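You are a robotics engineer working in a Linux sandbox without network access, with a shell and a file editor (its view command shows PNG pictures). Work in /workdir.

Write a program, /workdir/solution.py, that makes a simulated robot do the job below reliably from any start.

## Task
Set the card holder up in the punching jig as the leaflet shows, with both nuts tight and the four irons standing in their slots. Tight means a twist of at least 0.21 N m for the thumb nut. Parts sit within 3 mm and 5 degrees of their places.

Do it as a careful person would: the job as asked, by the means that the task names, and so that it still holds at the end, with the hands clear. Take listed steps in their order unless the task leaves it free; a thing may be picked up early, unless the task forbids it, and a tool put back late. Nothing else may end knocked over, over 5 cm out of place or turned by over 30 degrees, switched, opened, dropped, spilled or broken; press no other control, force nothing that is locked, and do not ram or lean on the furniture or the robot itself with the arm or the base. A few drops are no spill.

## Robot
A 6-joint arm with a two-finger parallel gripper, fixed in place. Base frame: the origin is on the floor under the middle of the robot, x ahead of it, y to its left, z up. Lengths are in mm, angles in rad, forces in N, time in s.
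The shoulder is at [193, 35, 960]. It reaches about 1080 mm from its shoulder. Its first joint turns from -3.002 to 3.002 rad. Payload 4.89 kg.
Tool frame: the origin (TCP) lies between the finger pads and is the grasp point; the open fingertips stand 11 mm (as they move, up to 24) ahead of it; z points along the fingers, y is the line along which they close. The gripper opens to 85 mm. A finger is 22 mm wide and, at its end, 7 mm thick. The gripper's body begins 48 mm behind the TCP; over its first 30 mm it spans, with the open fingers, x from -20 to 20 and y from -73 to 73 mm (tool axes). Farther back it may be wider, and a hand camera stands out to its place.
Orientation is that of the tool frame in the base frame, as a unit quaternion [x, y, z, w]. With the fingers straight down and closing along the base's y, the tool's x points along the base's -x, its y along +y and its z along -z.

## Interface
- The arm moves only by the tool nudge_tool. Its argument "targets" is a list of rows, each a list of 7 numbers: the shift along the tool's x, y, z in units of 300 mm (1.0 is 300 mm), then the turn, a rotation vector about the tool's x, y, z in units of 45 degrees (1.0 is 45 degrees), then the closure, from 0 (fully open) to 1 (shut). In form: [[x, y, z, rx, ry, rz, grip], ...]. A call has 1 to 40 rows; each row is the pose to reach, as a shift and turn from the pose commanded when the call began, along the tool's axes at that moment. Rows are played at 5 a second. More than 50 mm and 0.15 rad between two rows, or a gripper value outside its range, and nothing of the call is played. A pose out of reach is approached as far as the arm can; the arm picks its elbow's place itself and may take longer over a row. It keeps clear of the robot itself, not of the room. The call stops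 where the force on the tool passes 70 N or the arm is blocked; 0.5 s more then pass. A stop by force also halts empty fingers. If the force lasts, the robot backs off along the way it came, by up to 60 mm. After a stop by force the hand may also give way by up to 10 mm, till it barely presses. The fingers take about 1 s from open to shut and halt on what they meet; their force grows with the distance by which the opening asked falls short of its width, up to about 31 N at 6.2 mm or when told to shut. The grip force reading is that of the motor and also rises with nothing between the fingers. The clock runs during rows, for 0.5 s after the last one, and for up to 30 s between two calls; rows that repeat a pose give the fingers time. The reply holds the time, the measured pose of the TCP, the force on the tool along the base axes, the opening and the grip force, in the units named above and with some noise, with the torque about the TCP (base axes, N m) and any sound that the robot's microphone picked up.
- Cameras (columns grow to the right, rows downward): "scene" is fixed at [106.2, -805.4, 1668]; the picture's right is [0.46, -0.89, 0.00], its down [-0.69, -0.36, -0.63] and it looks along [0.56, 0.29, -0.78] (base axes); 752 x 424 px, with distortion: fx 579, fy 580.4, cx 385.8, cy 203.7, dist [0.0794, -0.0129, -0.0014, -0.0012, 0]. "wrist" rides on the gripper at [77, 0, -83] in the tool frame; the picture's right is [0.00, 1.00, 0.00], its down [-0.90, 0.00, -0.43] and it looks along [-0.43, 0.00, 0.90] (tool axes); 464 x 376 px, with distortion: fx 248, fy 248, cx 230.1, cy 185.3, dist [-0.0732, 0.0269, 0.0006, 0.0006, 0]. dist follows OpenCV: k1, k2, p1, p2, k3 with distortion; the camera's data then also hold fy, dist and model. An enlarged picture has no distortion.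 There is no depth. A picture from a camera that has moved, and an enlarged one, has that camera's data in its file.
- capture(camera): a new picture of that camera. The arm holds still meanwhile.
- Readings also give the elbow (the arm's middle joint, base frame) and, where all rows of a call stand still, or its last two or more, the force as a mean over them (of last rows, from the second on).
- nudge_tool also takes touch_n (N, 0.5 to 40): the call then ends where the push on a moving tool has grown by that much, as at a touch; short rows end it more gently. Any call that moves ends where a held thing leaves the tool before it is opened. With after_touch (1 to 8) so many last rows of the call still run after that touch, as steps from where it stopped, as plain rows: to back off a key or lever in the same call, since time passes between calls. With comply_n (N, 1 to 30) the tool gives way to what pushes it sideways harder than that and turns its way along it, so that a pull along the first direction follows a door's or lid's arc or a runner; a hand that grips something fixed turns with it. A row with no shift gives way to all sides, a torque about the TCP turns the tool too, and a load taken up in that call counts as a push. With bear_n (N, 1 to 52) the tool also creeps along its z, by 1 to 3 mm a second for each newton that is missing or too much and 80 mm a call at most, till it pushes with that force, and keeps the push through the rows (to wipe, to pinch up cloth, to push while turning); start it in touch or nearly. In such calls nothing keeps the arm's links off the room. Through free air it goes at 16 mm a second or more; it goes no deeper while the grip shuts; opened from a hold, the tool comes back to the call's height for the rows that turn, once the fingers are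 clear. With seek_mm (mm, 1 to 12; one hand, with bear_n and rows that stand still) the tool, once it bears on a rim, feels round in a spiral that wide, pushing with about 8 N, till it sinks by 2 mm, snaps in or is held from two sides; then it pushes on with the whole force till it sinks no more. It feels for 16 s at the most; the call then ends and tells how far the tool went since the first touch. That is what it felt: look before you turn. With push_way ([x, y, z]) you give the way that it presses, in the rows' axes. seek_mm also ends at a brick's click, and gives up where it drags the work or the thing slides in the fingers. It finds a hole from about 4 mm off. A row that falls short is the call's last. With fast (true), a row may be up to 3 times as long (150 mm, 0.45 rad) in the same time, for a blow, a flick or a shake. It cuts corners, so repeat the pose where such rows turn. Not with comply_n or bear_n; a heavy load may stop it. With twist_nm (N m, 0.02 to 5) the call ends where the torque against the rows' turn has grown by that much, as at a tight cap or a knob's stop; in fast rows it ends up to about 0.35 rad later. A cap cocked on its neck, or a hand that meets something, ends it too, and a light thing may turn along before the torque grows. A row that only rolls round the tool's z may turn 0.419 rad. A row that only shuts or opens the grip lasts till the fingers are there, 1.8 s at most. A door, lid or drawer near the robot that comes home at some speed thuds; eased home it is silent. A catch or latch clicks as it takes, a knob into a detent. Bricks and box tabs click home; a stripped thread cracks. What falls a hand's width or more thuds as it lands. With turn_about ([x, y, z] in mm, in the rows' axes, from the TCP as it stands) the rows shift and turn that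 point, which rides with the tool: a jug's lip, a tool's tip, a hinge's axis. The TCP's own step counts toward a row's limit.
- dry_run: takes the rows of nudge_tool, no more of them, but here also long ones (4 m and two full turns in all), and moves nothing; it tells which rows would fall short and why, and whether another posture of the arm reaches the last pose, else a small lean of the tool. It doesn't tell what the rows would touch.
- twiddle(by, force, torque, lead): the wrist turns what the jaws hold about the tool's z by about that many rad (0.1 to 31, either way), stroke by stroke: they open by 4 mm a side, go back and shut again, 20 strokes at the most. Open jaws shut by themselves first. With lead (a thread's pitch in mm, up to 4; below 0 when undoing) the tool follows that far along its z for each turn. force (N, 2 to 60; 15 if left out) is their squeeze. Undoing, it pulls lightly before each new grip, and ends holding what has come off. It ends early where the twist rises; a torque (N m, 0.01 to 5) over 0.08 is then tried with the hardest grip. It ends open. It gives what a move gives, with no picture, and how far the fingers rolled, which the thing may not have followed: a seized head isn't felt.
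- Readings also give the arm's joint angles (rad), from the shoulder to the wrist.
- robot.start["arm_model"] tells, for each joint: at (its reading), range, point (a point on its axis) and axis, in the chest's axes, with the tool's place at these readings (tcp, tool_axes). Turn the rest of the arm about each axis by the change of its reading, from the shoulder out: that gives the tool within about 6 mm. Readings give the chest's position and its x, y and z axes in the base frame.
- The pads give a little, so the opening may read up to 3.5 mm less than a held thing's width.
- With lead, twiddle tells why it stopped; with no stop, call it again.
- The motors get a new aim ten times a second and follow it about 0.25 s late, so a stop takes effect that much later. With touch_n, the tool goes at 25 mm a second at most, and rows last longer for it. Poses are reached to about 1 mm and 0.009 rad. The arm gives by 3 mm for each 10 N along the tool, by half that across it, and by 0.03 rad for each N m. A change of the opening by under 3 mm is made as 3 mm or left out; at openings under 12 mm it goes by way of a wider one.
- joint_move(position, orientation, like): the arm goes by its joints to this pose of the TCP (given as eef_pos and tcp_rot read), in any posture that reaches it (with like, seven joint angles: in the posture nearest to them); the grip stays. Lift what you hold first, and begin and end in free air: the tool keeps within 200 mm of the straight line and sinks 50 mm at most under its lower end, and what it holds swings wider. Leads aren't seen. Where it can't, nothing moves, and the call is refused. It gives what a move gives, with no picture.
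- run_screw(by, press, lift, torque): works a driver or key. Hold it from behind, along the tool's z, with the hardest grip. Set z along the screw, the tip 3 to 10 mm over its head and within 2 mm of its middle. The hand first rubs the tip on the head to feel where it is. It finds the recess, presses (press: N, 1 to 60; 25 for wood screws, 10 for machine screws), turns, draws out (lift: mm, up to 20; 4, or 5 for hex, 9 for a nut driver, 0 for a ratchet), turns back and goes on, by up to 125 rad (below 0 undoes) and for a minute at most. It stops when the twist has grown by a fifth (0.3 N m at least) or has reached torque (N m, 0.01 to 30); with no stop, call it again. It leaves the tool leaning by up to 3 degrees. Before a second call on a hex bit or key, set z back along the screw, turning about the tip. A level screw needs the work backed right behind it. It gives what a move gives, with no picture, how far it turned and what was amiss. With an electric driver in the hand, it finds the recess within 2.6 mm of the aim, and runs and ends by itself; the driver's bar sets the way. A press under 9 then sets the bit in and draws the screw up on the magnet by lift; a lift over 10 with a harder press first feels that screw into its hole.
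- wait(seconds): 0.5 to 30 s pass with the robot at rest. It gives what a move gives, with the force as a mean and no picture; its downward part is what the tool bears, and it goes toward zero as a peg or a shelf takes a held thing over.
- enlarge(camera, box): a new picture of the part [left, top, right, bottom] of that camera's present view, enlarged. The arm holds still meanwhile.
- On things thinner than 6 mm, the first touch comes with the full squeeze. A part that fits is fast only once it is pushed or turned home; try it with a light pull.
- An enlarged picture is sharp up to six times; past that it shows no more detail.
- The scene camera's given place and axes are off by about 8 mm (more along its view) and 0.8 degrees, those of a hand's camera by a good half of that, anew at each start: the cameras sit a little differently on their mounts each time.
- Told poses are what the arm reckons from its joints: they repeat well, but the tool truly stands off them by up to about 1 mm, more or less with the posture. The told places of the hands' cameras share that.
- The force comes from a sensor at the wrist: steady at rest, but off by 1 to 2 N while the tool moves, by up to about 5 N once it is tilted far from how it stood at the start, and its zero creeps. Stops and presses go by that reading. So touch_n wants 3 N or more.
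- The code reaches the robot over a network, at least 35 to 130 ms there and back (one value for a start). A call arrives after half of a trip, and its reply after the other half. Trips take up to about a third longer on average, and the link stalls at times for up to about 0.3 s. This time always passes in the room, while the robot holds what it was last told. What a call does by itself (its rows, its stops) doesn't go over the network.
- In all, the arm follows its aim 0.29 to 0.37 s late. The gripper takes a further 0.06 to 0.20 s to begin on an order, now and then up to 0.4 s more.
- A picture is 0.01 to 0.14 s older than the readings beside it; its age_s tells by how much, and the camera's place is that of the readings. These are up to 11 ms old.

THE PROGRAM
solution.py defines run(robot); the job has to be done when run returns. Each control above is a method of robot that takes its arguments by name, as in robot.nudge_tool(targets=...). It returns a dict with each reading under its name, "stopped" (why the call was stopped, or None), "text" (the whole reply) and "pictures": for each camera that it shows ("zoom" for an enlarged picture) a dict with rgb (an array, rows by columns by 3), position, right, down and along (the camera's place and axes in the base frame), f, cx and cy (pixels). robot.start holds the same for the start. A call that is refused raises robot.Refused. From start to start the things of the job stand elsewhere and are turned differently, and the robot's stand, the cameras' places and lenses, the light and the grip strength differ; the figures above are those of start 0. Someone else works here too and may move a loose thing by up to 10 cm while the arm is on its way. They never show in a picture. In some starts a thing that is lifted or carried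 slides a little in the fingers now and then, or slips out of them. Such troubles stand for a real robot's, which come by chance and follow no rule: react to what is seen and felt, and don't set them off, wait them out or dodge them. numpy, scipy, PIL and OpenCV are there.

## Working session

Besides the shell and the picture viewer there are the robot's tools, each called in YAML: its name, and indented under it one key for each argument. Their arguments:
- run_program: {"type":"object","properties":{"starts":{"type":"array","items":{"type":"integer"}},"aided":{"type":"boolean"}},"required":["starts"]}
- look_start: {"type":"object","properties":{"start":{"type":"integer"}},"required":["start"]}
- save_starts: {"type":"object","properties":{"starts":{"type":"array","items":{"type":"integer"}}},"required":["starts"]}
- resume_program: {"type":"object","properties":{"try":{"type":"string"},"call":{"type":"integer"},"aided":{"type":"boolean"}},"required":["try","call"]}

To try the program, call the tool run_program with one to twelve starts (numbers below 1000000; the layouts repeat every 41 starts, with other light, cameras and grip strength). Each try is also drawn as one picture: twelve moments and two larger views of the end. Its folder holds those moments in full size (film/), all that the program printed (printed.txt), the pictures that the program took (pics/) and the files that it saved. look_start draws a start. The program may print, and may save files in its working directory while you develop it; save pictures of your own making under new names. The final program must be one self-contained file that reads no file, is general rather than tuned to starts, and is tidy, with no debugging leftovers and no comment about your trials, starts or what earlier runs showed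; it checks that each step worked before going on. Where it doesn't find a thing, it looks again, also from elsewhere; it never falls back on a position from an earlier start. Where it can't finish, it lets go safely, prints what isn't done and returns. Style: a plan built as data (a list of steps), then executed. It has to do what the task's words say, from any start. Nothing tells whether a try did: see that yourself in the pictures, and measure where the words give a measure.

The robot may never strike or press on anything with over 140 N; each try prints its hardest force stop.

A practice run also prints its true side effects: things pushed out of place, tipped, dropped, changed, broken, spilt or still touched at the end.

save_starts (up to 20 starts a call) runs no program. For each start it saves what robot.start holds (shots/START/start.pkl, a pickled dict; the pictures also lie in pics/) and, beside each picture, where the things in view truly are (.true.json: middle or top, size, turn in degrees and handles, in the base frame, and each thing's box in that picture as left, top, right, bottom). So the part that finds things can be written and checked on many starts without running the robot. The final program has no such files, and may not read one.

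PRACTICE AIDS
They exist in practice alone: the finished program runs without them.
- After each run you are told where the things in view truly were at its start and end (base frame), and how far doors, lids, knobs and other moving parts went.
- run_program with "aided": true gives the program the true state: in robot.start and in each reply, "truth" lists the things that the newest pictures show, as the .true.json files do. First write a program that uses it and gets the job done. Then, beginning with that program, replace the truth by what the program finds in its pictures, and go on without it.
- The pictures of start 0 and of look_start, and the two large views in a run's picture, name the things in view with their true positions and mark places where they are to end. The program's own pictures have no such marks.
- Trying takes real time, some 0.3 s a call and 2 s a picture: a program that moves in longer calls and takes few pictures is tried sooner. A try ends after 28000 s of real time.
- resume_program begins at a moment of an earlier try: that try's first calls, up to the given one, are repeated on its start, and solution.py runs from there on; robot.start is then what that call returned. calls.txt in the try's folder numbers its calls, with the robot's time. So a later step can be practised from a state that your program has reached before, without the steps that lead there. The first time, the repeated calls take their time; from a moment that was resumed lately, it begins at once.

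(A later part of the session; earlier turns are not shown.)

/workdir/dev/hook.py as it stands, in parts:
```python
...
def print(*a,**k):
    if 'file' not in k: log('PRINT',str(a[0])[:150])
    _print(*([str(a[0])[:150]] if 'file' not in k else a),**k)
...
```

```bash
cd /workdir && sed -n 1130,1652p solution.py | head -c 29000
```

```text
        raise Trouble("the jig does not stay in its place")

    def tray_has_moved(self, tray):
        """See whether the tray is still in its place; if not, its parts have gone along."""
        pose, way = self.follow(tray)
        if way > 8:
            shift, self.places[tray] = pose @ np.linalg.inv(self.places[tray]), pose
            for part in self.loose:
                if part.kind.tray is tray:
                    part.home, part.pose = shift @ part.home, part.pose if part.astray else shift @ part.pose
        return way > 8

    # -------- finding what has gone astray

    def study(self, kind, lead, turn=0.0):
        """Look at a lead from two sides, and from two more if in doubt. Returns the best fit, at any height,
        after the margin by which it is surely such a part."""
        shape, views = kind.shape(lead), []
        middle, cell = middle_of(shape, lead), grain(shape)[0]
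        for aside in (-35, 35):
            self.travel(self.vantage(middle, middle[2] - self.table + 80 + size_of(shape), turn, aside))
            views.append(self.look(carry(lead, shape.points), 22))

        def hinge(pose):
            return level(*middle_of(shape, pose), math.atan2(pose[1, 2], pose[0, 2]))

        floor = carry(lead, kind.hull())[:, 2].min() - self.table
        rolls = (0, math.pi / 2) if kind.is_iron() and fallen(lead) else (0,)
        tips = np.array([-5, 0, 5] if fallen(lead) else [0]) / size_of(shape)
        poses = [pose for roll, tip in product(rolls, tips) for pose in
                 swung(shape, stepped(hinge(lead), (0, 0, 0, 0, tip, 0)) @ seen_from(hinge(lead), lead) @ level(0, 0, 0, roll), 0.15)]
        leads = [search(views, shape, [raised(pose, rise - floor) for pose in poses], 20, cell, 1)[0] for rise in range(-3, 45, 3)]
        sigmas = (4, 4, 4, 0.01 if fallen(lead) else 0.15, 0.15, 0.06)
        ranked = [pose for pose, _ in sorted(leads, key=lambda lead: -lead[1])]
        fits = [refine(views, shape, pose, sigmas, reach * cell, hinge(pose)) for pose in ranked[:3] for reach in (2.5, 5)]
        if not fallen(lead):
            fits += [refine(views, shape, upright(pose, 0), (4, 4, 4, 0.005, 0.005, 0.06), cell) for pose in ranked[:5]]
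        pose, share = max(fits, key=lambda fit: fit[1])
        margin = share - tinge(views[0], kind, pose)
        margin += search(views, shape, [pose], 1, cell, 1)[0][1] - 1.3 if kind.is_iron() else -kind.sure - 0.14
        if -2 * DOUBT < margin < 0 and not turn:
            return max((margin, pose), self.study(kind, pose, 1.2), key=BY_SCORE)
        return margin, pose

    def leads(self, kind, spot, turn):
        """What may be such a part, standing or fallen, in the square of 280 mm round a spot; the likeliest first."""
        self.travel(self.vantage(spot, 240, turn))
        found = []
        for corner in patch(70, 70, self.table, spot[:2], spacing=140):
            view = self.look(patch(75, 75, 12) + corner)
            for fall in kind.falls + ((0, 0),) * (not kind.is_iron()):
                pose = level(*corner) @ raised(kind.resting(*fall), 8)
                shape, swing = kind.shape(pose), math.pi if 0 < fall[0] < math.pi else kind.period / 2
                found += [(each, score - tinge(view, kind, each))
                          for each, score in search([view], shape, swung(shape, pose, swing), 75, grain(shape)[0], 3)]
        return [pose for pose, score in sorted(found, key=lambda lead: -lead[1])[:6] if score > (0.78 if kind.is_iron() else 0.55)]

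    def is_other(self, part, pose):
        """Whether this is where a like part is known to be."""
        others = [each.pose for each in self.loose if each.kind.height == part.kind.height and each is not part]
        others += [self.places[JIG] @ step.seat for step in self.seated if step.kind is part.kind]
        middles = [carry(each, (0, 0, -part.kind.height / 2)) for each in [pose] + others]
        return any(np.linalg.norm((middle - middles[0]) * (1, 1, 0.3)) < 12 for middle in middles[1:])

    def hunt(self, part, seat):
        """Look for a lost part where it lay last and where it was to go, and all round where it went missing.
        It may be half hidden: with no sure sighting the best one counts, the more readily the longer the hunt goes on."""
        part.hunts += 1
        kind, tried, best = part.kind, [], (-DOUBT * min(part.hunts, 3), None)
        self.arm.opening = FULL_GAP

        def leads():
            yield from (pose for pose in (part.pose, seat) if apart(pose, part.lost_near) < 120)
            for x, y, turn in [(0, 0, 0), *product((-110, 110), (-110, 110), [0]), (0, 0, 1.5)]:
                found = self.leads(kind, part.lost_near[:3, 3] + (x, y, 0), turn)
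                yield from (pose for pose in found if apart(pose @ level(0, 0, -kind.height / 2), part.lost_near) < STRAY)
            yield from (part.pose, part.home, seat)

        for lead in leads():
            hull = carry(lead, kind.hull())
            if self.is_other(part, lead) or any(np.abs(hull - each).max() < 6 for each in tried):
                continue
            tried.append(hull)
            sighting = self.study(kind, lead)
            if sighting[0] > best[0] and not self.is_other(part, sighting[1]):
                best = sighting
            if best[0] > 0:
                break
        if best[1] is None:
            raise Trouble(f"the {kind.name} is not to be found")
        part.pose, part.lost_near, part.hunts = best[1], None, 0
        part.astray = fallen(part.pose) or np.linalg.norm((part.pose - part.home)[:3, 3]) > 5


# ---------------------------------------------------------------- the work

TRIES = 12
# Attempts to seat a part: the push, and how far the aim is shifted ahead of the camera and aside.
PROBES = ((5, 0, 0), (7, 0, 0), (7, 1.3, 0), (7, -1.3, 0), (7, 0, 1.1), (7, 0, -1.1), (9, 2.7, 0), (9, -2.7, 0), (9, 4.1, 0), (9, -4.1, 0))


class Worker(Bench):
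    """The steps of the plan."""

    # -------- choosing grasps

    def unease(self, tool, gap, tops, sweep=(0,)):
        """Small for an upright pose with room round the hand and with the wrist near its middle."""
        if not self.arm.reaches(raised(tool, 70)) or abs(tool[2, 1]) > 0.45:
            return 100.0
        worst = 0.0
        for each in (tool @ level(0, 0, 0, turn) for turn in sweep):
            points = self.hand(each, gap)
            upper = points[(points - each[:3, 3]) @ each[:3, 2] < -40]
            room = min(clearance(points, tops, 5), upper[:, 2].min() - self.table - 8)
            worst = max(worst, 0.5 * max(0, 16 - room) + 0.2 * self.arm.wrist_turn(each) ** 2)
        return worst + 3 * lean_of(tool) ** 2

    def seats(self, step):
        seat = self.places[JIG] @ (self.plate_shift if step.kind.is_iron() else np.eye(4)) @ step.seat
        return [seat @ level(0, 0, 0, turn) for turn in np.arange(0, 6, step.kind.period or math.pi)]

    def spare_seats(self, part):
        """Where the pad lay there is room to put a part down: an iron flat, a nut nearer to upright or else as it lies."""
        kind, lie = part.kind, tilt_of(part.pose)
        spot = self.places[LEATHER_TRAY] @ level(*PAD.homes[0][:2], TRAY_FLOOR - LEATHER_TRAY.height)
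        falls = kind.falls if kind.is_iron() else [(1.75 if lie > 2.2 else 0, 0)] + [(lie, 0)] * fallen(part.pose)
        return [spot @ level(0, 0, 0, yaw) @ kind.resting(tilt, roll + more)
                for yaw in np.arange(0, 6, math.pi if kind.period else math.pi / 4)
                for tilt, roll in falls for more in ((0, math.pi) if tilt else (0,))]

    def landing(self, kind, seats, hold, but=None):
        """The easiest and most upright of these seats for a part that is held so, after its unease."""
        def unease(tool):
            sweep = (-1.2, 0, 1.2) if kind is NUT and lean_of(tool) < 0.1 else (0,)
            return self.unease(tool, kind.grip.release, self.obstacles(but, on_jig=lean_of(tool) > STEEP), sweep)

        return min(((unease(seat @ np.linalg.inv(hold)) + 5 * tilt_of(seat), seat) for seat in seats), key=BY_SCORE)

    def best_grasp(self, part, seats):
        """The easiest pose of the tool for taking the part to one of these seats, after its unease."""
        kind, grip = part.kind, part.kind.grip
        tops, close_by = self.obstacles(but=part), self.surroundings(part)
        turns = np.arange(0, 6.2, math.pi if kind.period else math.pi / 6 if part.on_side() else math.pi / 12)
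        shifts = (0, -8, 8, -16, 16) if part.astray and kind.tray is LEATHER_TRAY else (0,)
        if fallen(part.pose):
            rounds, shifts = [np.arange(-1.05, 0.7, 0.15)], (0, -9, 9, 18, 30) if kind.is_iron() else (0,)
        else:
            rounds = [(-0.45, 0.45)] if part.astray and kind.height < 3 else [(lean,) for lean in (0, 0.12, 0.24, 0.36, 0.48)]
        best, landings = (math.inf, None), {}
        for leans in rounds:
            for lean, turn, shift in product(leans, turns, shifts):
                tool = part.grasp(turn, lean, shift)
                hold, opening = part.hold(tool), part.opening(tool)
                unease = (self.unease(tool, opening, tops) + 12 * abs(lean) * (not fallen(part.pose)) + 0.1 * abs(shift)
                          + 0.2 * (opening - grip.opening) + 0.1 * abs(wrap(heading(tool) - heading(self.arm.aim))))
                if part.astray and unease < best[0]:
                    unease += 4 * max(0, 3 - clearance(carry(tool, fingertip_points(opening, grip.width)), close_by, 2))
                    unease += 2 * max(0, 3 - clearance(self.hand(tool, opening), tops, 5))
                    unease += sum(8 if tool[:3, 2] @ each[:3, 2] > 0.98 else 5
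                                  for each in part.blocked if apart(tool, each) < 9 and abs(tool[:3, 1] @ each[:3, 1]) > 0.9)
                if unease < best[0]:
                    key = tuple(hold.round(1).flat)
                    landings[key] = landings.get(key) or self.landing(kind, seats, hold, but=part)
                    best = min(best, (unease + landings[key][0], tool), key=BY_SCORE)
            if best[0] < 5:
                break
        return best

    # -------- taking

    def approach(self, part, tool):
        """Hover over the part and see it. Returns the tool's pose for the grasp, or None if the part is no longer there."""
        arm, kind, was = self.arm, part.kind, part.pose
        arm.opening = part.opening(tool)
        if fallen(was):
            self.travel(raised(tool, 35))
            return tool
        hover, over_irons = raised(tool, kind.grip.depth + 32), self.table + 160
        if kind.tray is IRON_TRAY and hover[2, 3] < over_irons - 20 and not part.astray:
            self.travel(at_height(hover, over_irons))
            if self.tray_has_moved(kind.tray):
                return None
        self.travel(hover)
        if arm.aim[2, 3] > hover[2, 3] + 1 and clearance(self.hand(hover, arm.opening), self.obstacles(but=part), 5) > 8:
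            self.move(hover, stride=8, touch_n=5)
        view = self.look(carry(was, kind.outline.points), 8)
        pose, share = locate([view], kind.outline, was, kind.slop(), 14, 0.2 if kind.period else 0)
        if share > kind.sure - 0.1 * part.astray:
            part.pose = upright(pose, kind.neck) if kind.sway else pose
            return part.pose @ seen_from(was, tool) if apart(pose, was) < 8 else None
        if part.astray or not self.tray_has_moved(kind.tray):
            part.lost_near = was
        return None

    def descend(self, tool, within, spare=0.0):
        """Bring the open fingers down to this pose, or onto what lies at most so far above it."""
        arm = self.arm
        way = UP - tool[:3, 1] * tool[2, 1]
        over = level(*(way * (arm.aim[2, 3] - tool[2, 3]) / way[2])) @ tool
        self.move(over, stride=10)
        arm.settle(over, (0, 0, 20), within)
        met = arm.move(level(*(way * (spare + 3))) @ tool, stride=4, touch_n=6) if spare else None
        met = met or arm.move(tool, stride=1.5 if spare else 4, touch_n=3 if spare else 6)
        if met and arm.pose[2, 3] > tool[2, 3] + spare:
            raise Trouble("the fingers met something on their way down")

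    def grips(self, part):
        arm, width = self.arm, part.kind.grip.width
        widest = width + (ASKEW if part.kind is NUT and part.on_side() else 2.2)
        return arm.lost_at is None and max(width - 4.2, 0.85 * width, arm.opening + 1) < arm.gap < widest

    def pick(self, part, tool):
        arm, kind, grip = self.arm, part.kind, part.kind.grip
        part.lost_near, part.blocked = part.pose, (*part.blocked, tool)
        self.descend(tool, 0.6, max(2.5, grip.depth - kind.height + 3) if part.astray else 0)
        arm.lost_at, part.blocked = None, ()
        arm.fingers(max(0.0, grip.width - grip.squeeze))
        if not self.grips(part):
            raise Trouble(f"the fingers missed the {kind.name}")
        self.loose.remove(part)
        self.held, self.hold, part.lost_near = part, part.hold(arm.pose), None
        self.move(raised(arm.aim, 32), stride=10)

    def fetch(self, part, step):
        """Take the part. One that has fallen over goes by way of the leather tray if it cannot go straight to its seat."""
        for _ in range(8):
            if part.lost_near is not None:
                self.hunt(part, self.places[JIG] @ step.seat)
                if self.sits(part.pose, step):
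                    return
            seats, spare = self.seats(step), self.spare_seats(part)
            unease, tool = self.best_grasp(part, seats)
            relay = fallen(part.pose) and (part.kind is NUT or unease > 5.5 and apart(part.pose, spare[0]) > 120)
            if relay:
                unease, tool = self.best_grasp(part, spare)
            tool = self.approach(part, tool)
            if tool is not None:
                self.pick(part, tool)
                if not relay:
                    return
                self.put_down(spare)
        raise Trouble(f"the {part.kind.name} does not stay in sight")

    # -------- placing

    def see_held(self):
        """Measure how the part sits in the fingers: as it was taken, or else slid down in them.
        Of one that was taken up lying, the camera can tell little more than the grasp does."""
        arm, kind, guess = self.arm, self.held.kind, self.arm.pose @ self.hold
        shape, steep = kind.shape_in_hand(self.hold), lean_of(self.hold) > STEEP
        views = [self.look(carry(guess, shape.points), 8)]
        about = level(*carry(arm.pose, (0, 0, tip_reach(arm.gap) - kind.grip.depth / 2)), heading(arm.pose))
        tip, turn = 0.004 if kind is WASHER else 0.03, 0.03 if kind.period and not kind.front else 0
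        if steep:
            pose, share = refine(views, shape, guess, (0.3, 1, 1, 0.01, 0.006, 0), 2.5, about)
        else:
            pose, share = locate(views, shape, guess, (2, 1, 0.15, tip / 3, tip, turn), 10, 0, about)
            slides = [refine(views, shape, raised(guess, -drop), (0.1, 1, 4, tip / 3, 2 * tip, turn), 4, about)
                      for drop in np.arange(0, kind.purchase(), 4)]
            slid, slid_share = max(slides, key=lambda fit: fit[1] - 0.004 * (guess - fit[0])[2, 3])
            ahead, drop = abs((pose - guess)[:3, 3] @ about[:3, 0]), (guess - slid)[2, 3]
            if drop > -1 and slid_share > share + (max(-0.25, -0.07 * ahead) if ahead > 1.4 else 0.2 if drop < 4 else 0.05):
                pose, share = slid, slid_share
        if not self.grips(self.held) or (share < kind.sure - 0.15 and not steep):
            raise Trouble(f"the {kind.name} is not in the fingers as it should be")
        if share > SEEN - 0.05:
            self.hold = seen_from(arm.pose, pose)

    def lead_in(self, step):
        """How far over its seat a part first meets its guides."""
        return step.kind.guide + step.kind.height - step.seat[2, 3]

    def bring(self, step):
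        """Hold the part just over its guides. Returns the tool's pose that puts it on its seat."""
        arm, lead = self.arm, self.lead_in(step)

        def goal():
            seat, pose = self.landing(self.held.kind, self.seats(step), self.hold)[1], arm.pose @ self.hold
            return seat @ seen_from(upright(pose, step.kind.height) if tilt_of(pose) < 0.02 else pose, arm.pose)

        self.travel_to_jig(lambda: raised(goal(), lead + 10))
        if arm.aim[2, 3] > goal()[2, 3] + lead + 25:
            self.see_held()
            self.move(at_height(goal(), arm.aim[2, 3]), stride=10)
            self.move(raised(goal(), lead + 12), stride=5, touch_n=5)
            self.glance_at_jig()
        self.see_held()
        return goal()

    def insert(self, step, goal, push):
        """Lower the part onto its guides and down them. Returns how far over its seat it came to rest."""
        arm = self.arm
        mouth = raised(goal, self.lead_in(step) + 4)
        self.move(at_height(goal, max(arm.aim[2, 3], mouth[2, 3])), stride=10)
        if not arm.move(mouth, stride=2.5, touch_n=4):
            arm.settle(mouth, carry(self.hold, (0, 0, -step.kind.height)), 0.22)
            arm.move(raised(goal, -2.5), stride=1.5, touch_n=push)
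        if not self.grips(self.held):
            raise Trouble(f"the {step.kind.name} has left the fingers")
        return arm.pose[2, 3] - goal[2, 3]

    def seat(self, step):
        """Put the held part on its seat. Where it catches, try again a little to one side."""
        for push, ahead, aside in PROBES:
            goal = self.bring(step)
            short = self.insert(step, moved_by(goal, ahead, aside), push)
            if short < step.kind.slack:
                return
            self.move(raised(self.arm.aim, max(0, self.lead_in(step) - short) + 8), stride=5)
        raise Trouble(f"the {step.kind.name} does not go onto its seat")

    def lean_iron(self, step):
        """An iron cannot balance on its tip. Set against the wall of its slot that is nearer to its place, it stays nearly upright."""
        across = (self.arm.pose @ self.hold)[:2, 1]
        slot_off = (self.places[JIG] @ (self.plate_shift @ step.seat - step.seat))[:2, 3]
        self.move(level(*math.copysign(2.7, -slot_off @ across) * across, 0) @ self.arm.aim, stride=0.9)

    def release(self):
        """Open the fingers. Until it is seen again, the part counts as lost."""
        arm, part = self.arm, self.held
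        if arm.lost_at is None:
            part.pose = arm.pose @ self.hold
        part.lost_near = part.pose if arm.lost_at is None else arm.lost_at
        self.held = None
        self.loose.insert(0, part)
        arm.fingers(max(part.kind.grip.release, min(FULL_GAP, arm.gap + 4)))
        self.move(raised(arm.aim, part.kind.grip.depth + 32), stride=15)

    def put_down(self, seats):
        """Set the held part on the easiest of these seats. Where it meets a holder's rim, try again a little to one side."""
        arm = self.arm
        seated = self.landing(self.held.kind, seats, self.hold)[1] @ np.linalg.inv(self.hold)
        for goal in (moved_by(seated, ahead, aside) for _, ahead, aside in PROBES[1:]):
            self.travel(raised(goal, 12))
            if not arm.move(raised(goal, 8), stride=4, touch_n=4):
                arm.move(raised(goal, -4), stride=1.5, touch_n=3)
            if arm.lost_at is not None or arm.pose[2, 3] < goal[2, 3] + HOLDER_DEPTH - 2:
                break
        self.release()

    def sits(self, pose, step):
        off, (shift, twist) = seen_from(self.places[JIG] @ step.seat, pose), step.kind.play
        return (np.linalg.norm(off[:2, 3]) < shift and abs(off[2, 3]) < 2.5 and tilt_of(off) < 0.15
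                and (not step.kind.period or abs(wrap(yaw_of(off), step.kind.period)) < twist))

    def confirm(self, step):
        """See that the part sits in its place. Returns its pose."""
        kind = step.kind
        if lean_of(self.arm.aim) > STEEP:
            self.travel(self.vantage((self.places[JIG] @ step.seat)[:3, 3], JIG.height + step.seat[2, 3] + 60))
        for _ in range(2):
            seat = self.places[JIG] @ step.seat
            view = self.look(carry(seat, kind.outline.points), 8)
            pose, share = locate([view], kind.outline, seat, kind.slop(), 10, 0)
            if share - tinge(view, kind, pose) > kind.sure - 0.1 and self.sits(pose, step):
                return pose
            self.glance_at_jig()
        raise Trouble(f"the {kind.name} does not sit in its place")

    def lay(self, step):
        part = self.held or next(part for part in self.loose if part.kind is step.kind)
        if not self.held:
            self.fetch(part, step)
        if self.held:
            self.seat(step)
            if step.kind.is_iron():
                self.lean_iron(step)
            self.release()
            part.pose = self.confirm(step)
        if step.kind is PLATE:
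            off = seen_from(self.places[JIG] @ step.seat, part.pose)
            self.plate_shift = level(*off[:2, 3], 0, yaw_of(off))
        self.loose.remove(part)
        self.seated[step] = part

    def hover(self, step, height):
        """Hold the open fingers so far over their grasp of a part in the jig. Returns the part's seat, turned to suit the hand."""
        self.arm.opening, grasp = step.kind.grip.opening, grasp_of(step.kind)

        def seat():
            return self.landing(step.kind, self.seats(step), np.linalg.inv(grasp))[1]

        self.travel_to_jig(lambda: raised(seat() @ grasp, height))
        return seat()

    def check(self, step):
        """See that an iron has stayed upright in its slot. One that has not is stood anew."""
        for stood in [each for each in self.seated if each.seat is step.seat]:
            self.hover(step, step.kind.grip.depth + 32)
            with suppress(Trouble):
                return self.confirm(step)
            part = self.seated.pop(stood)
            part.lost_near = part.pose
            self.loose.insert(0, part)
        return self.lay(step)

    def smooth(self, step):
        """Feel both ends of a flat part. An end that hangs on a stud is stroked off it."""
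        self.places[JIG] = self.follow(JIG)[0]
        seat = self.places[JIG] @ step.seat
        for side in (-1, 1):
            if self.feel(carry(seat, (28 * side, -3, 0)), seat[:3, :3] @ (-3 * side, 0, -2.5)) > FLAT:
                raise Trouble(f"the {step.kind.name} does not lie flat")

    def gauge(self, step):
        """See from two sides how the clamped plate has come to lie on the jig."""
        self.places[JIG] = jig = self.follow(JIG)[0]
        views = []
        for aside in (-60, 60):
            self.travel(self.vantage(jig[:3, 3], 190, 0, aside))
            views.append(self.look(carry(jig, JIG.outline.points), 8))
        jig, jig_share = refine(views, JIG.outline, jig, SLIDING, 3)
        plate, plate_share = refine(views, PLATE.outline, jig @ step.seat, SLIDING, 3)
        if min(jig_share, plate_share) > SEEN and apart(plate, jig) < 2.5:
            self.places[JIG], self.plate_shift = jig, seen_from(jig, plate) @ np.linalg.inv(step.seat)

    # -------- the nuts

    def see_nut(self, step):
        """Hover over a nut on its stud. Returns the tool's pose for turning it, and how far it stands over its seat."""
        seat = self.hover(step, NUT_RUN + 26)
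        views = [self.look(carry(seat, NUT.outline.points), 12)]
        fits = [refine(views, NUT.outline, raised(seat, rise), (0.3, 0.3, 4, 0, 0, 0), 3) for rise in (0, NUT_RUN / 2, NUT_RUN)]
        pose, share = max(fits, key=lambda fit: fit[1])
        if share < SEEN:
            raise Trouble("the nut is not on its stud")
        return at_height(seat, pose[2, 3]) @ grasp_of(NUT), (pose - seat)[2, 3]

    def run_down(self, step):
        """Spin the nut down until it is about to bear: one that bears while the other stands high rocks the plate.
        The count of its turns tells the way left more finely than the picture does, as long as the two agree."""
        counted, why = NUT_RUN - NUT_PLAY, None
        for _ in range(8):
            tool, rise = self.see_nut(step)
            way = counted if abs(rise - counted) < 1.5 else rise - THREAD_PITCH
            if way < 0.1 or (why and "twist" in why and rise < NUT_RUN / 2):
                return
            self.descend(tool, 0.35)
            rolled, why = self.arm.twiddle(by=2 * math.pi * min(3.0, way / THREAD_PITCH), force=15, torque=TIGHT, lead=THREAD_PITCH)
            counted -= THREAD_PITCH * rolled / (2 * math.pi)
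        raise Trouble("the nut does not go down")

    def wind(self, step, sweep, pace, torque):
        """Turn the nut by strokes of the wrist, each ending elsewhere on the knurl, until it answers with this torque.
        Returns how far over its seat it stood last."""
        arm = self.arm
        for middle in (0, 0.1, 0.2, -0.2, -0.1) * 3:
            tool, rise = self.see_nut(step)
            wrist = arm.wrist_turn(tool)
            turns = np.clip(wrist + middle + np.arange(-sweep / 2, sweep / 2, pace), -WRIST_RANGE, WRIST_RANGE) - wrist
            self.descend(tool @ level(0, 0, 0, turns[0]), 0.35)
            slack = arm.twist
            arm.fingers(0)
            stroke = [arm.aim @ level(0, 0, THREAD_PITCH * turn / (2 * math.pi), turn) for turn in turns - turns[0]]
            why = arm.play(stroke, twist_nm=torque + max(0.0, slack - arm.twist))
            firm = (why and "torque" in why) or abs(arm.twist - slack) > min(torque, TIGHT_ENOUGH)
            arm.fingers(NUT.grip.opening)
            self.move(raised(arm.aim, 30), stride=15)
            if firm:
                return rise
        raise Trouble("the nut does not come to a stop")

    def screw_home(self, step):
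        self.wind(step, 2.4, 0.1, SNUG)

    def tighten(self, step):
        """The pads hold best just past a flat of the knurl, so a stroke is longer than from one flat to the next."""
        if self.wind(step, 0.7, 0.02, TIGHT) > NUT_RUN / 2:
            raise Trouble("the nut has stopped too high")

    # -------- the plan

    def put_away(self):
        """Put down what the hand holds: an iron held from above in its holder, anything else in the leather tray."""
        part = self.held
        if part.kind.is_iron() and lean_of(self.hold) < STEEP:
            return self.put_down([part.home, part.home @ level(0, 0, 0, math.pi)])
        self.put_down(self.spare_seats(part if lean_of(self.hold) > STEEP else replace(part, pose=part.home)))

    def recover(self, afresh):
        """Get the hand free after a step went wrong; to start afresh, put down what it holds."""
        arm = self.arm
        if self.held and not self.grips(self.held):
            arm.lost_at = arm.pose if arm.lost_at is None else arm.lost_at
            return self.release()
        if not self.held and arm.opening < arm.gap + 1:
            arm.fingers(min(FULL_GAP, arm.gap + 8))
        arm.move(raised(arm.aim, 40), stride=10)
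        if self.held and afresh:
            self.put_away()

    def perform(self, step):
        """Do a step, trying again where it goes wrong. Returns whether it is done."""
        action = {"survey": lambda _: self.survey(), "lay": self.lay, "start": self.lay, "stand": self.lay,
                  "smooth": self.smooth, "run down": self.run_down, "screw home": self.screw_home,
                  "tighten": self.tighten, "retighten": self.tighten, "gauge": self.gauge, "check": self.check}[step.action]
        for count in range(TRIES):
            try:
                action(step)
                return True
            except self.setbacks as trouble:
                print(f"{step}: {trouble}")
                with suppress(*self.setbacks):
                    self.recover(afresh=count % 2)
        return False

    def withdraw(self):
        arm = self.arm
        with suppress(*self.setbacks):
            if self.held:
                self.put_away()
        with suppress(self.robot.Refused):
            arm.move(at_height(arm.aim, max(arm.aim[2, 3], min(self.table + 250, arm.ceiling(arm.aim)))), stride=20)


def run(robot):
    worker = Worker(robot)
    for index, step in enumerate(PLAN):
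        if not worker.perform(step):
            print("Not done: " + "; ".join(map(str, PLAN[index:])))
            break
    worker.withdraw()
```

```bash
cd /workdir && cat dev/m1.py; for s in 33 37 38 39; do echo == $s; ls runs/075_start$s/pics | wc -l; ls runs/075_start$s/pics | head -4; ls runs/075_start$s/pics | tail -2; done; awk '{print}' runs/075_start33/calls.txt | sed -n 36,90p | tr '\n' ';'
```

```text
import sys,cv2,glob,json,numpy as np,re
run=sys.argv[1]; lo,hi,stepn=map(int,sys.argv[2:5])
calls=[l.split() for l in open(f'/workdir/runs/{run}/calls.txt')]
pc=[c for c in calls if c[3] in('enlarge',)]
fs=sorted(glob.glob(f'/workdir/runs/{run}/pics/*_zoom.png'))
print(len(pc),len(fs))
ims=[]
for c,f in list(zip(pc,fs)):
    if lo<=int(c[0])<=hi:
        im=cv2.resize(cv2.imread(f),(308,250)); cv2.putText(im,'%s %ss'%(c[0],c[1]),(4,18),0,.6,(0,255,255),2); ims.append(im)
ims=ims[::stepn]
while len(ims)%6: ims.append(ims[0]*0)
cv2.imwrite('/workdir/tmp/z1.png',np.vstack([np.hstack(ims[i:i+6]) for i in range(0,len(ims),6)]))
== 33
264
000_scene.json
000_scene.png
000_wrist.json
000_wrist.png
609_zoom.json
609_zoom.png
== 37
234
000_scene.json
000_scene.png
000_wrist.json
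000_wrist.png
592_zoom.json
592_zoom.png
== 38
254
000_scene.json
000_scene.png
000_wrist.json
000_wrist.png
614_zoom.json
614_zoom.png
== 39
242
000_scene.json
000_scene.png
000_wrist.json
000_wrist.png
600_zoom.json
600_zoom.png
36 54.5 s nudge_tool;37 55.6 s nudge_tool;38 56.8 s nudge_tool;39 58.5 s nudge_tool;40 60.2 s nudge_tool;41 62.1 s nudge_tool;42 66.9 s nudge_tool;43 68.0 s nudge_tool;44 68.1 s enlarge;45 69.2 s nudge_tool;46 72.1 s nudge_tool;47 73.8 s nudge_tool;48 75.6 s nudge_tool;49 77.4 s nudge_tool;50 80.5 s nudge_tool;51 82.8 s nudge_tool;52 84.3 s nudge_tool;53 87.2 s nudge_tool;54 87.3 s enlarge;55 87.4 s enlarge;56 87.5 s enlarge;57 87.6 s enlarge;58 89.6 s nudge_tool;59 90.7 s nudge_tool;60 90.8 s enlarge;61 92.5 s nudge_tool;62 93.7 s nudge_tool;63 93.7 s enlarge;64 97.3 s nudge_tool;65 98.4 s nudge_tool;66 98.4 s enlarge;67 99.6 s nudge_tool;68 101.1 s nudge_tool;69 103.8 s nudge_tool;70 105.5 s nudge_tool;71 107.2 s nudge_tool;72 109.0 s nudge_tool;73 110.7 s nudge_tool;74 114.0 s nudge_tool;75 115.2 s nudge_tool;76 115.2 s enlarge;77 115.4 s enlarge;78 116.6 s nudge_tool;79 118.1 s nudge_tool;80 119.6 s nudge_tool;81 121.1 s nudge_tool;82 122.6 s nudge_tool;83 124.2 s nudge_tool;84 125.7 s nudge_tool;85 127.2 s nudge_tool;86 133.9 s nudge_tool;87 135.4 s nudge_tool;88 136.9 s nudge_tool;89 136.9 s enlarge;90 137.1 s enlarge;
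```

```bash
cd /workdir && python3 dev/m1.py 075_start33 40 100 1 && cp tmp/z1.png tmp/za.png; python3 dev/m1.py 075_start39 470 550 1 && cp tmp/z1.png tmp/zb.png; python3 dev/m1.py 075_start38 470 563 1 && cp tmp/z1.png tmp/zc.png
```

```text
126 126
117 117
122 122
```

View /workdir/tmp/za.png

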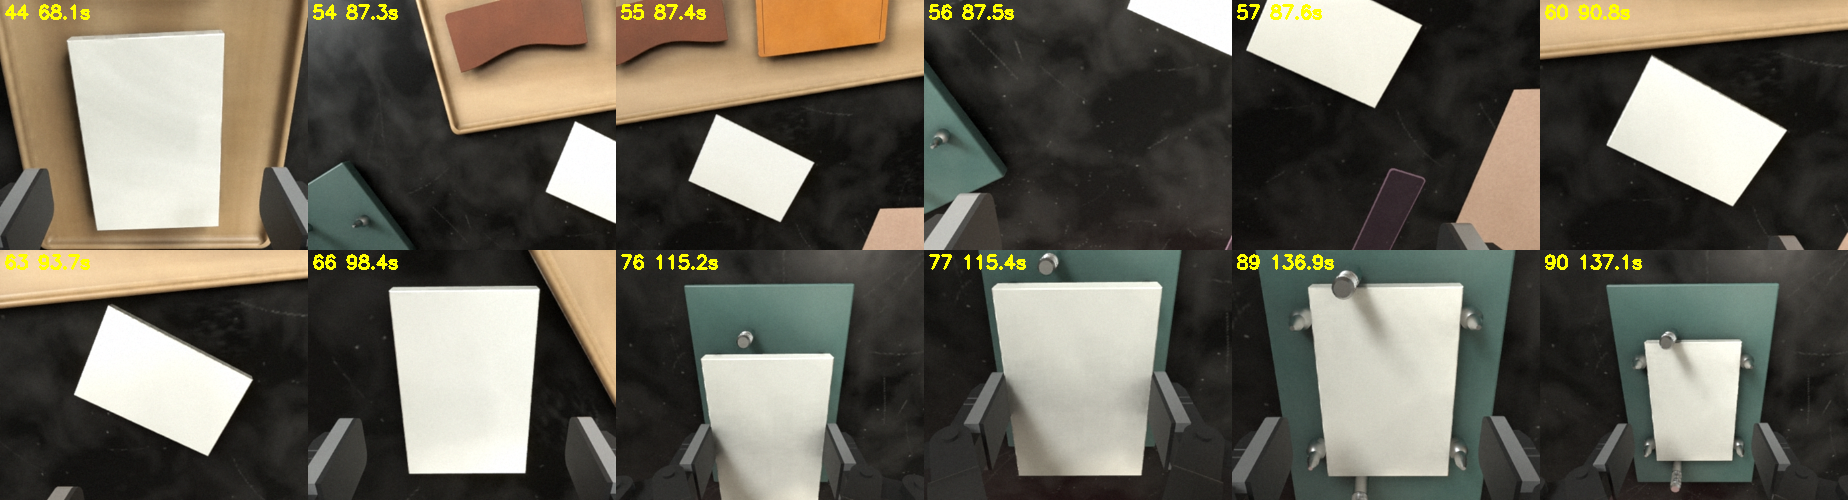

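View /workdir/tmp/zb.png

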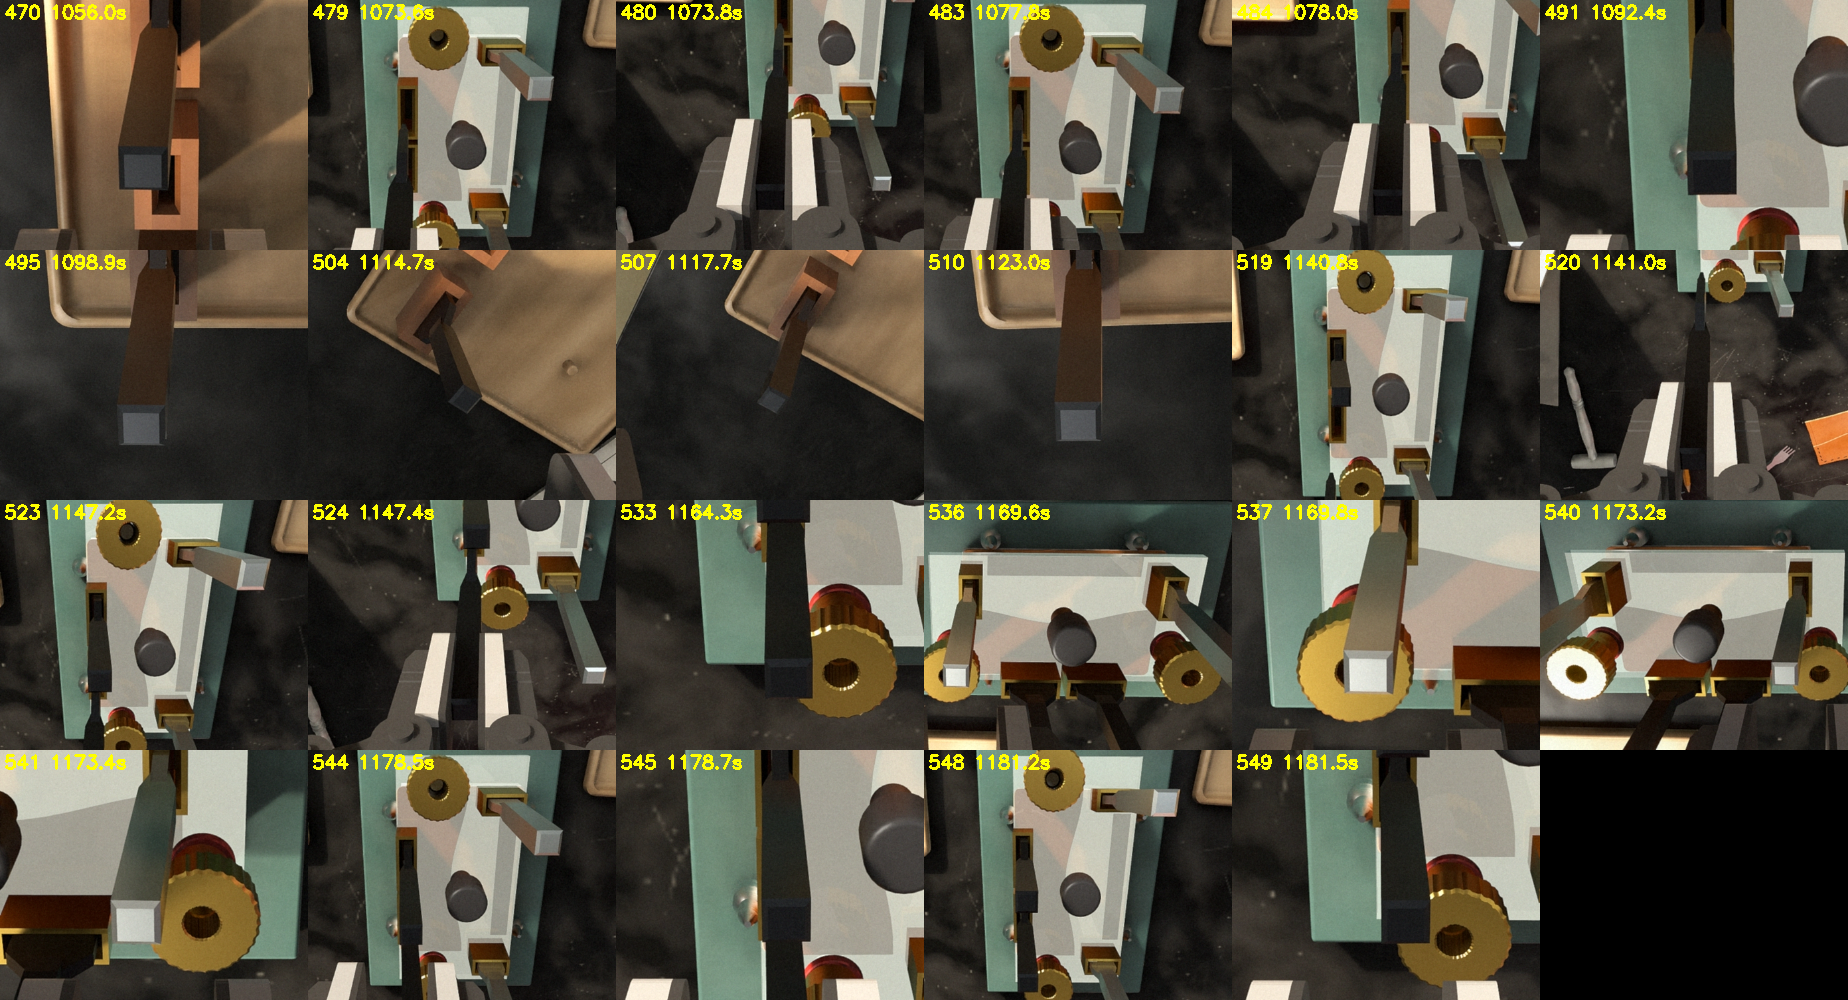

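View /workdir/tmp/zc.png

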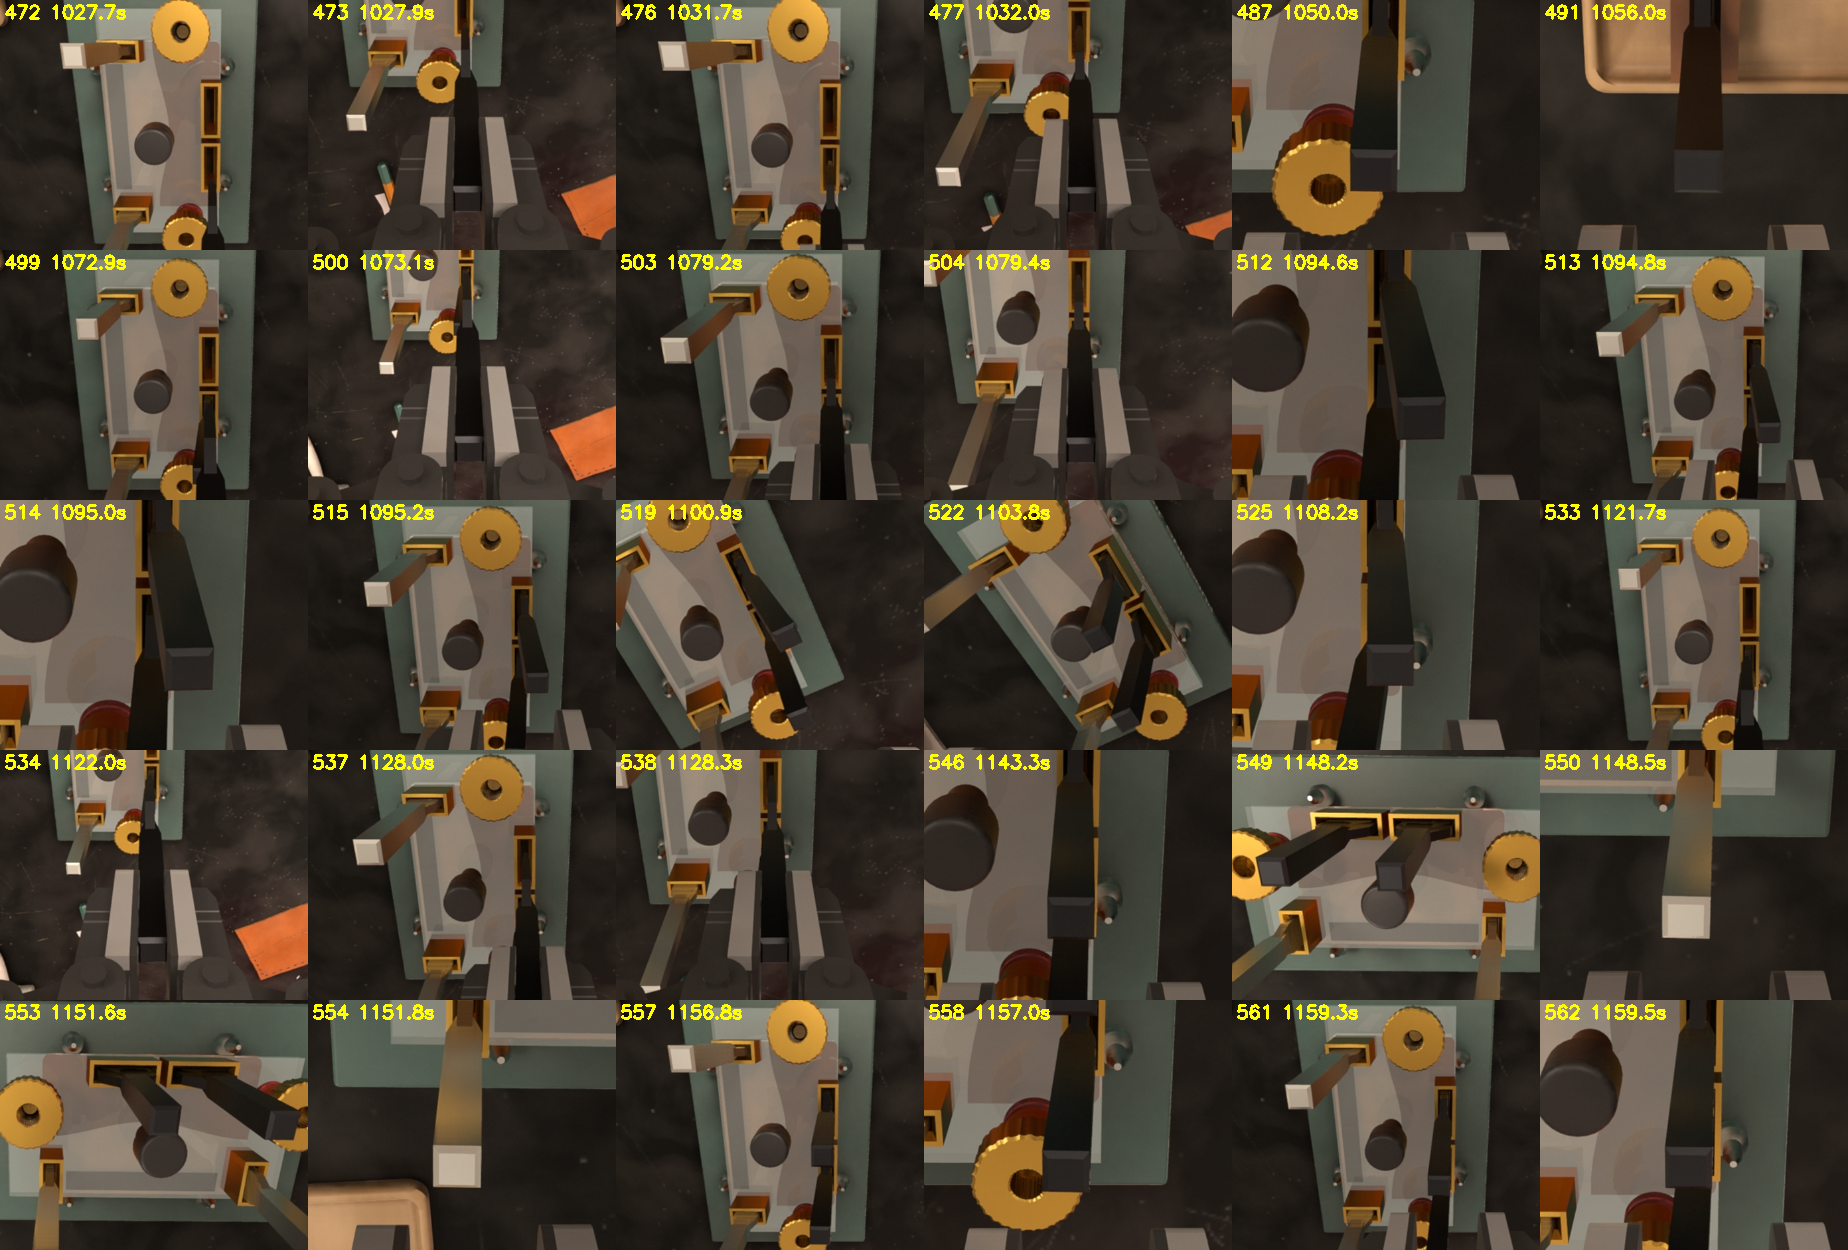

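```bash
cd /workdir && cmp solution.py runs/075_start40/solution.py && echo identical && grep -n "^import\|^from" solution.py && grep -c "print(" solution.py && grep -L "Not done" runs/075_start*/printed.txt | wc -l
```

```text
identical
6:import math
7:from contextlib import suppress
8:from dataclasses import dataclass, replace
9:from functools import lru_cache
10:from itertools import product
11:from operator import itemgetter
13:import cv2
14:import numpy as np
15:from scipy.ndimage import gaussian_filter1d
16:from scipy.spatial.distance import cdist
17:from scipy.spatial.transform import Rotation
2
11
```

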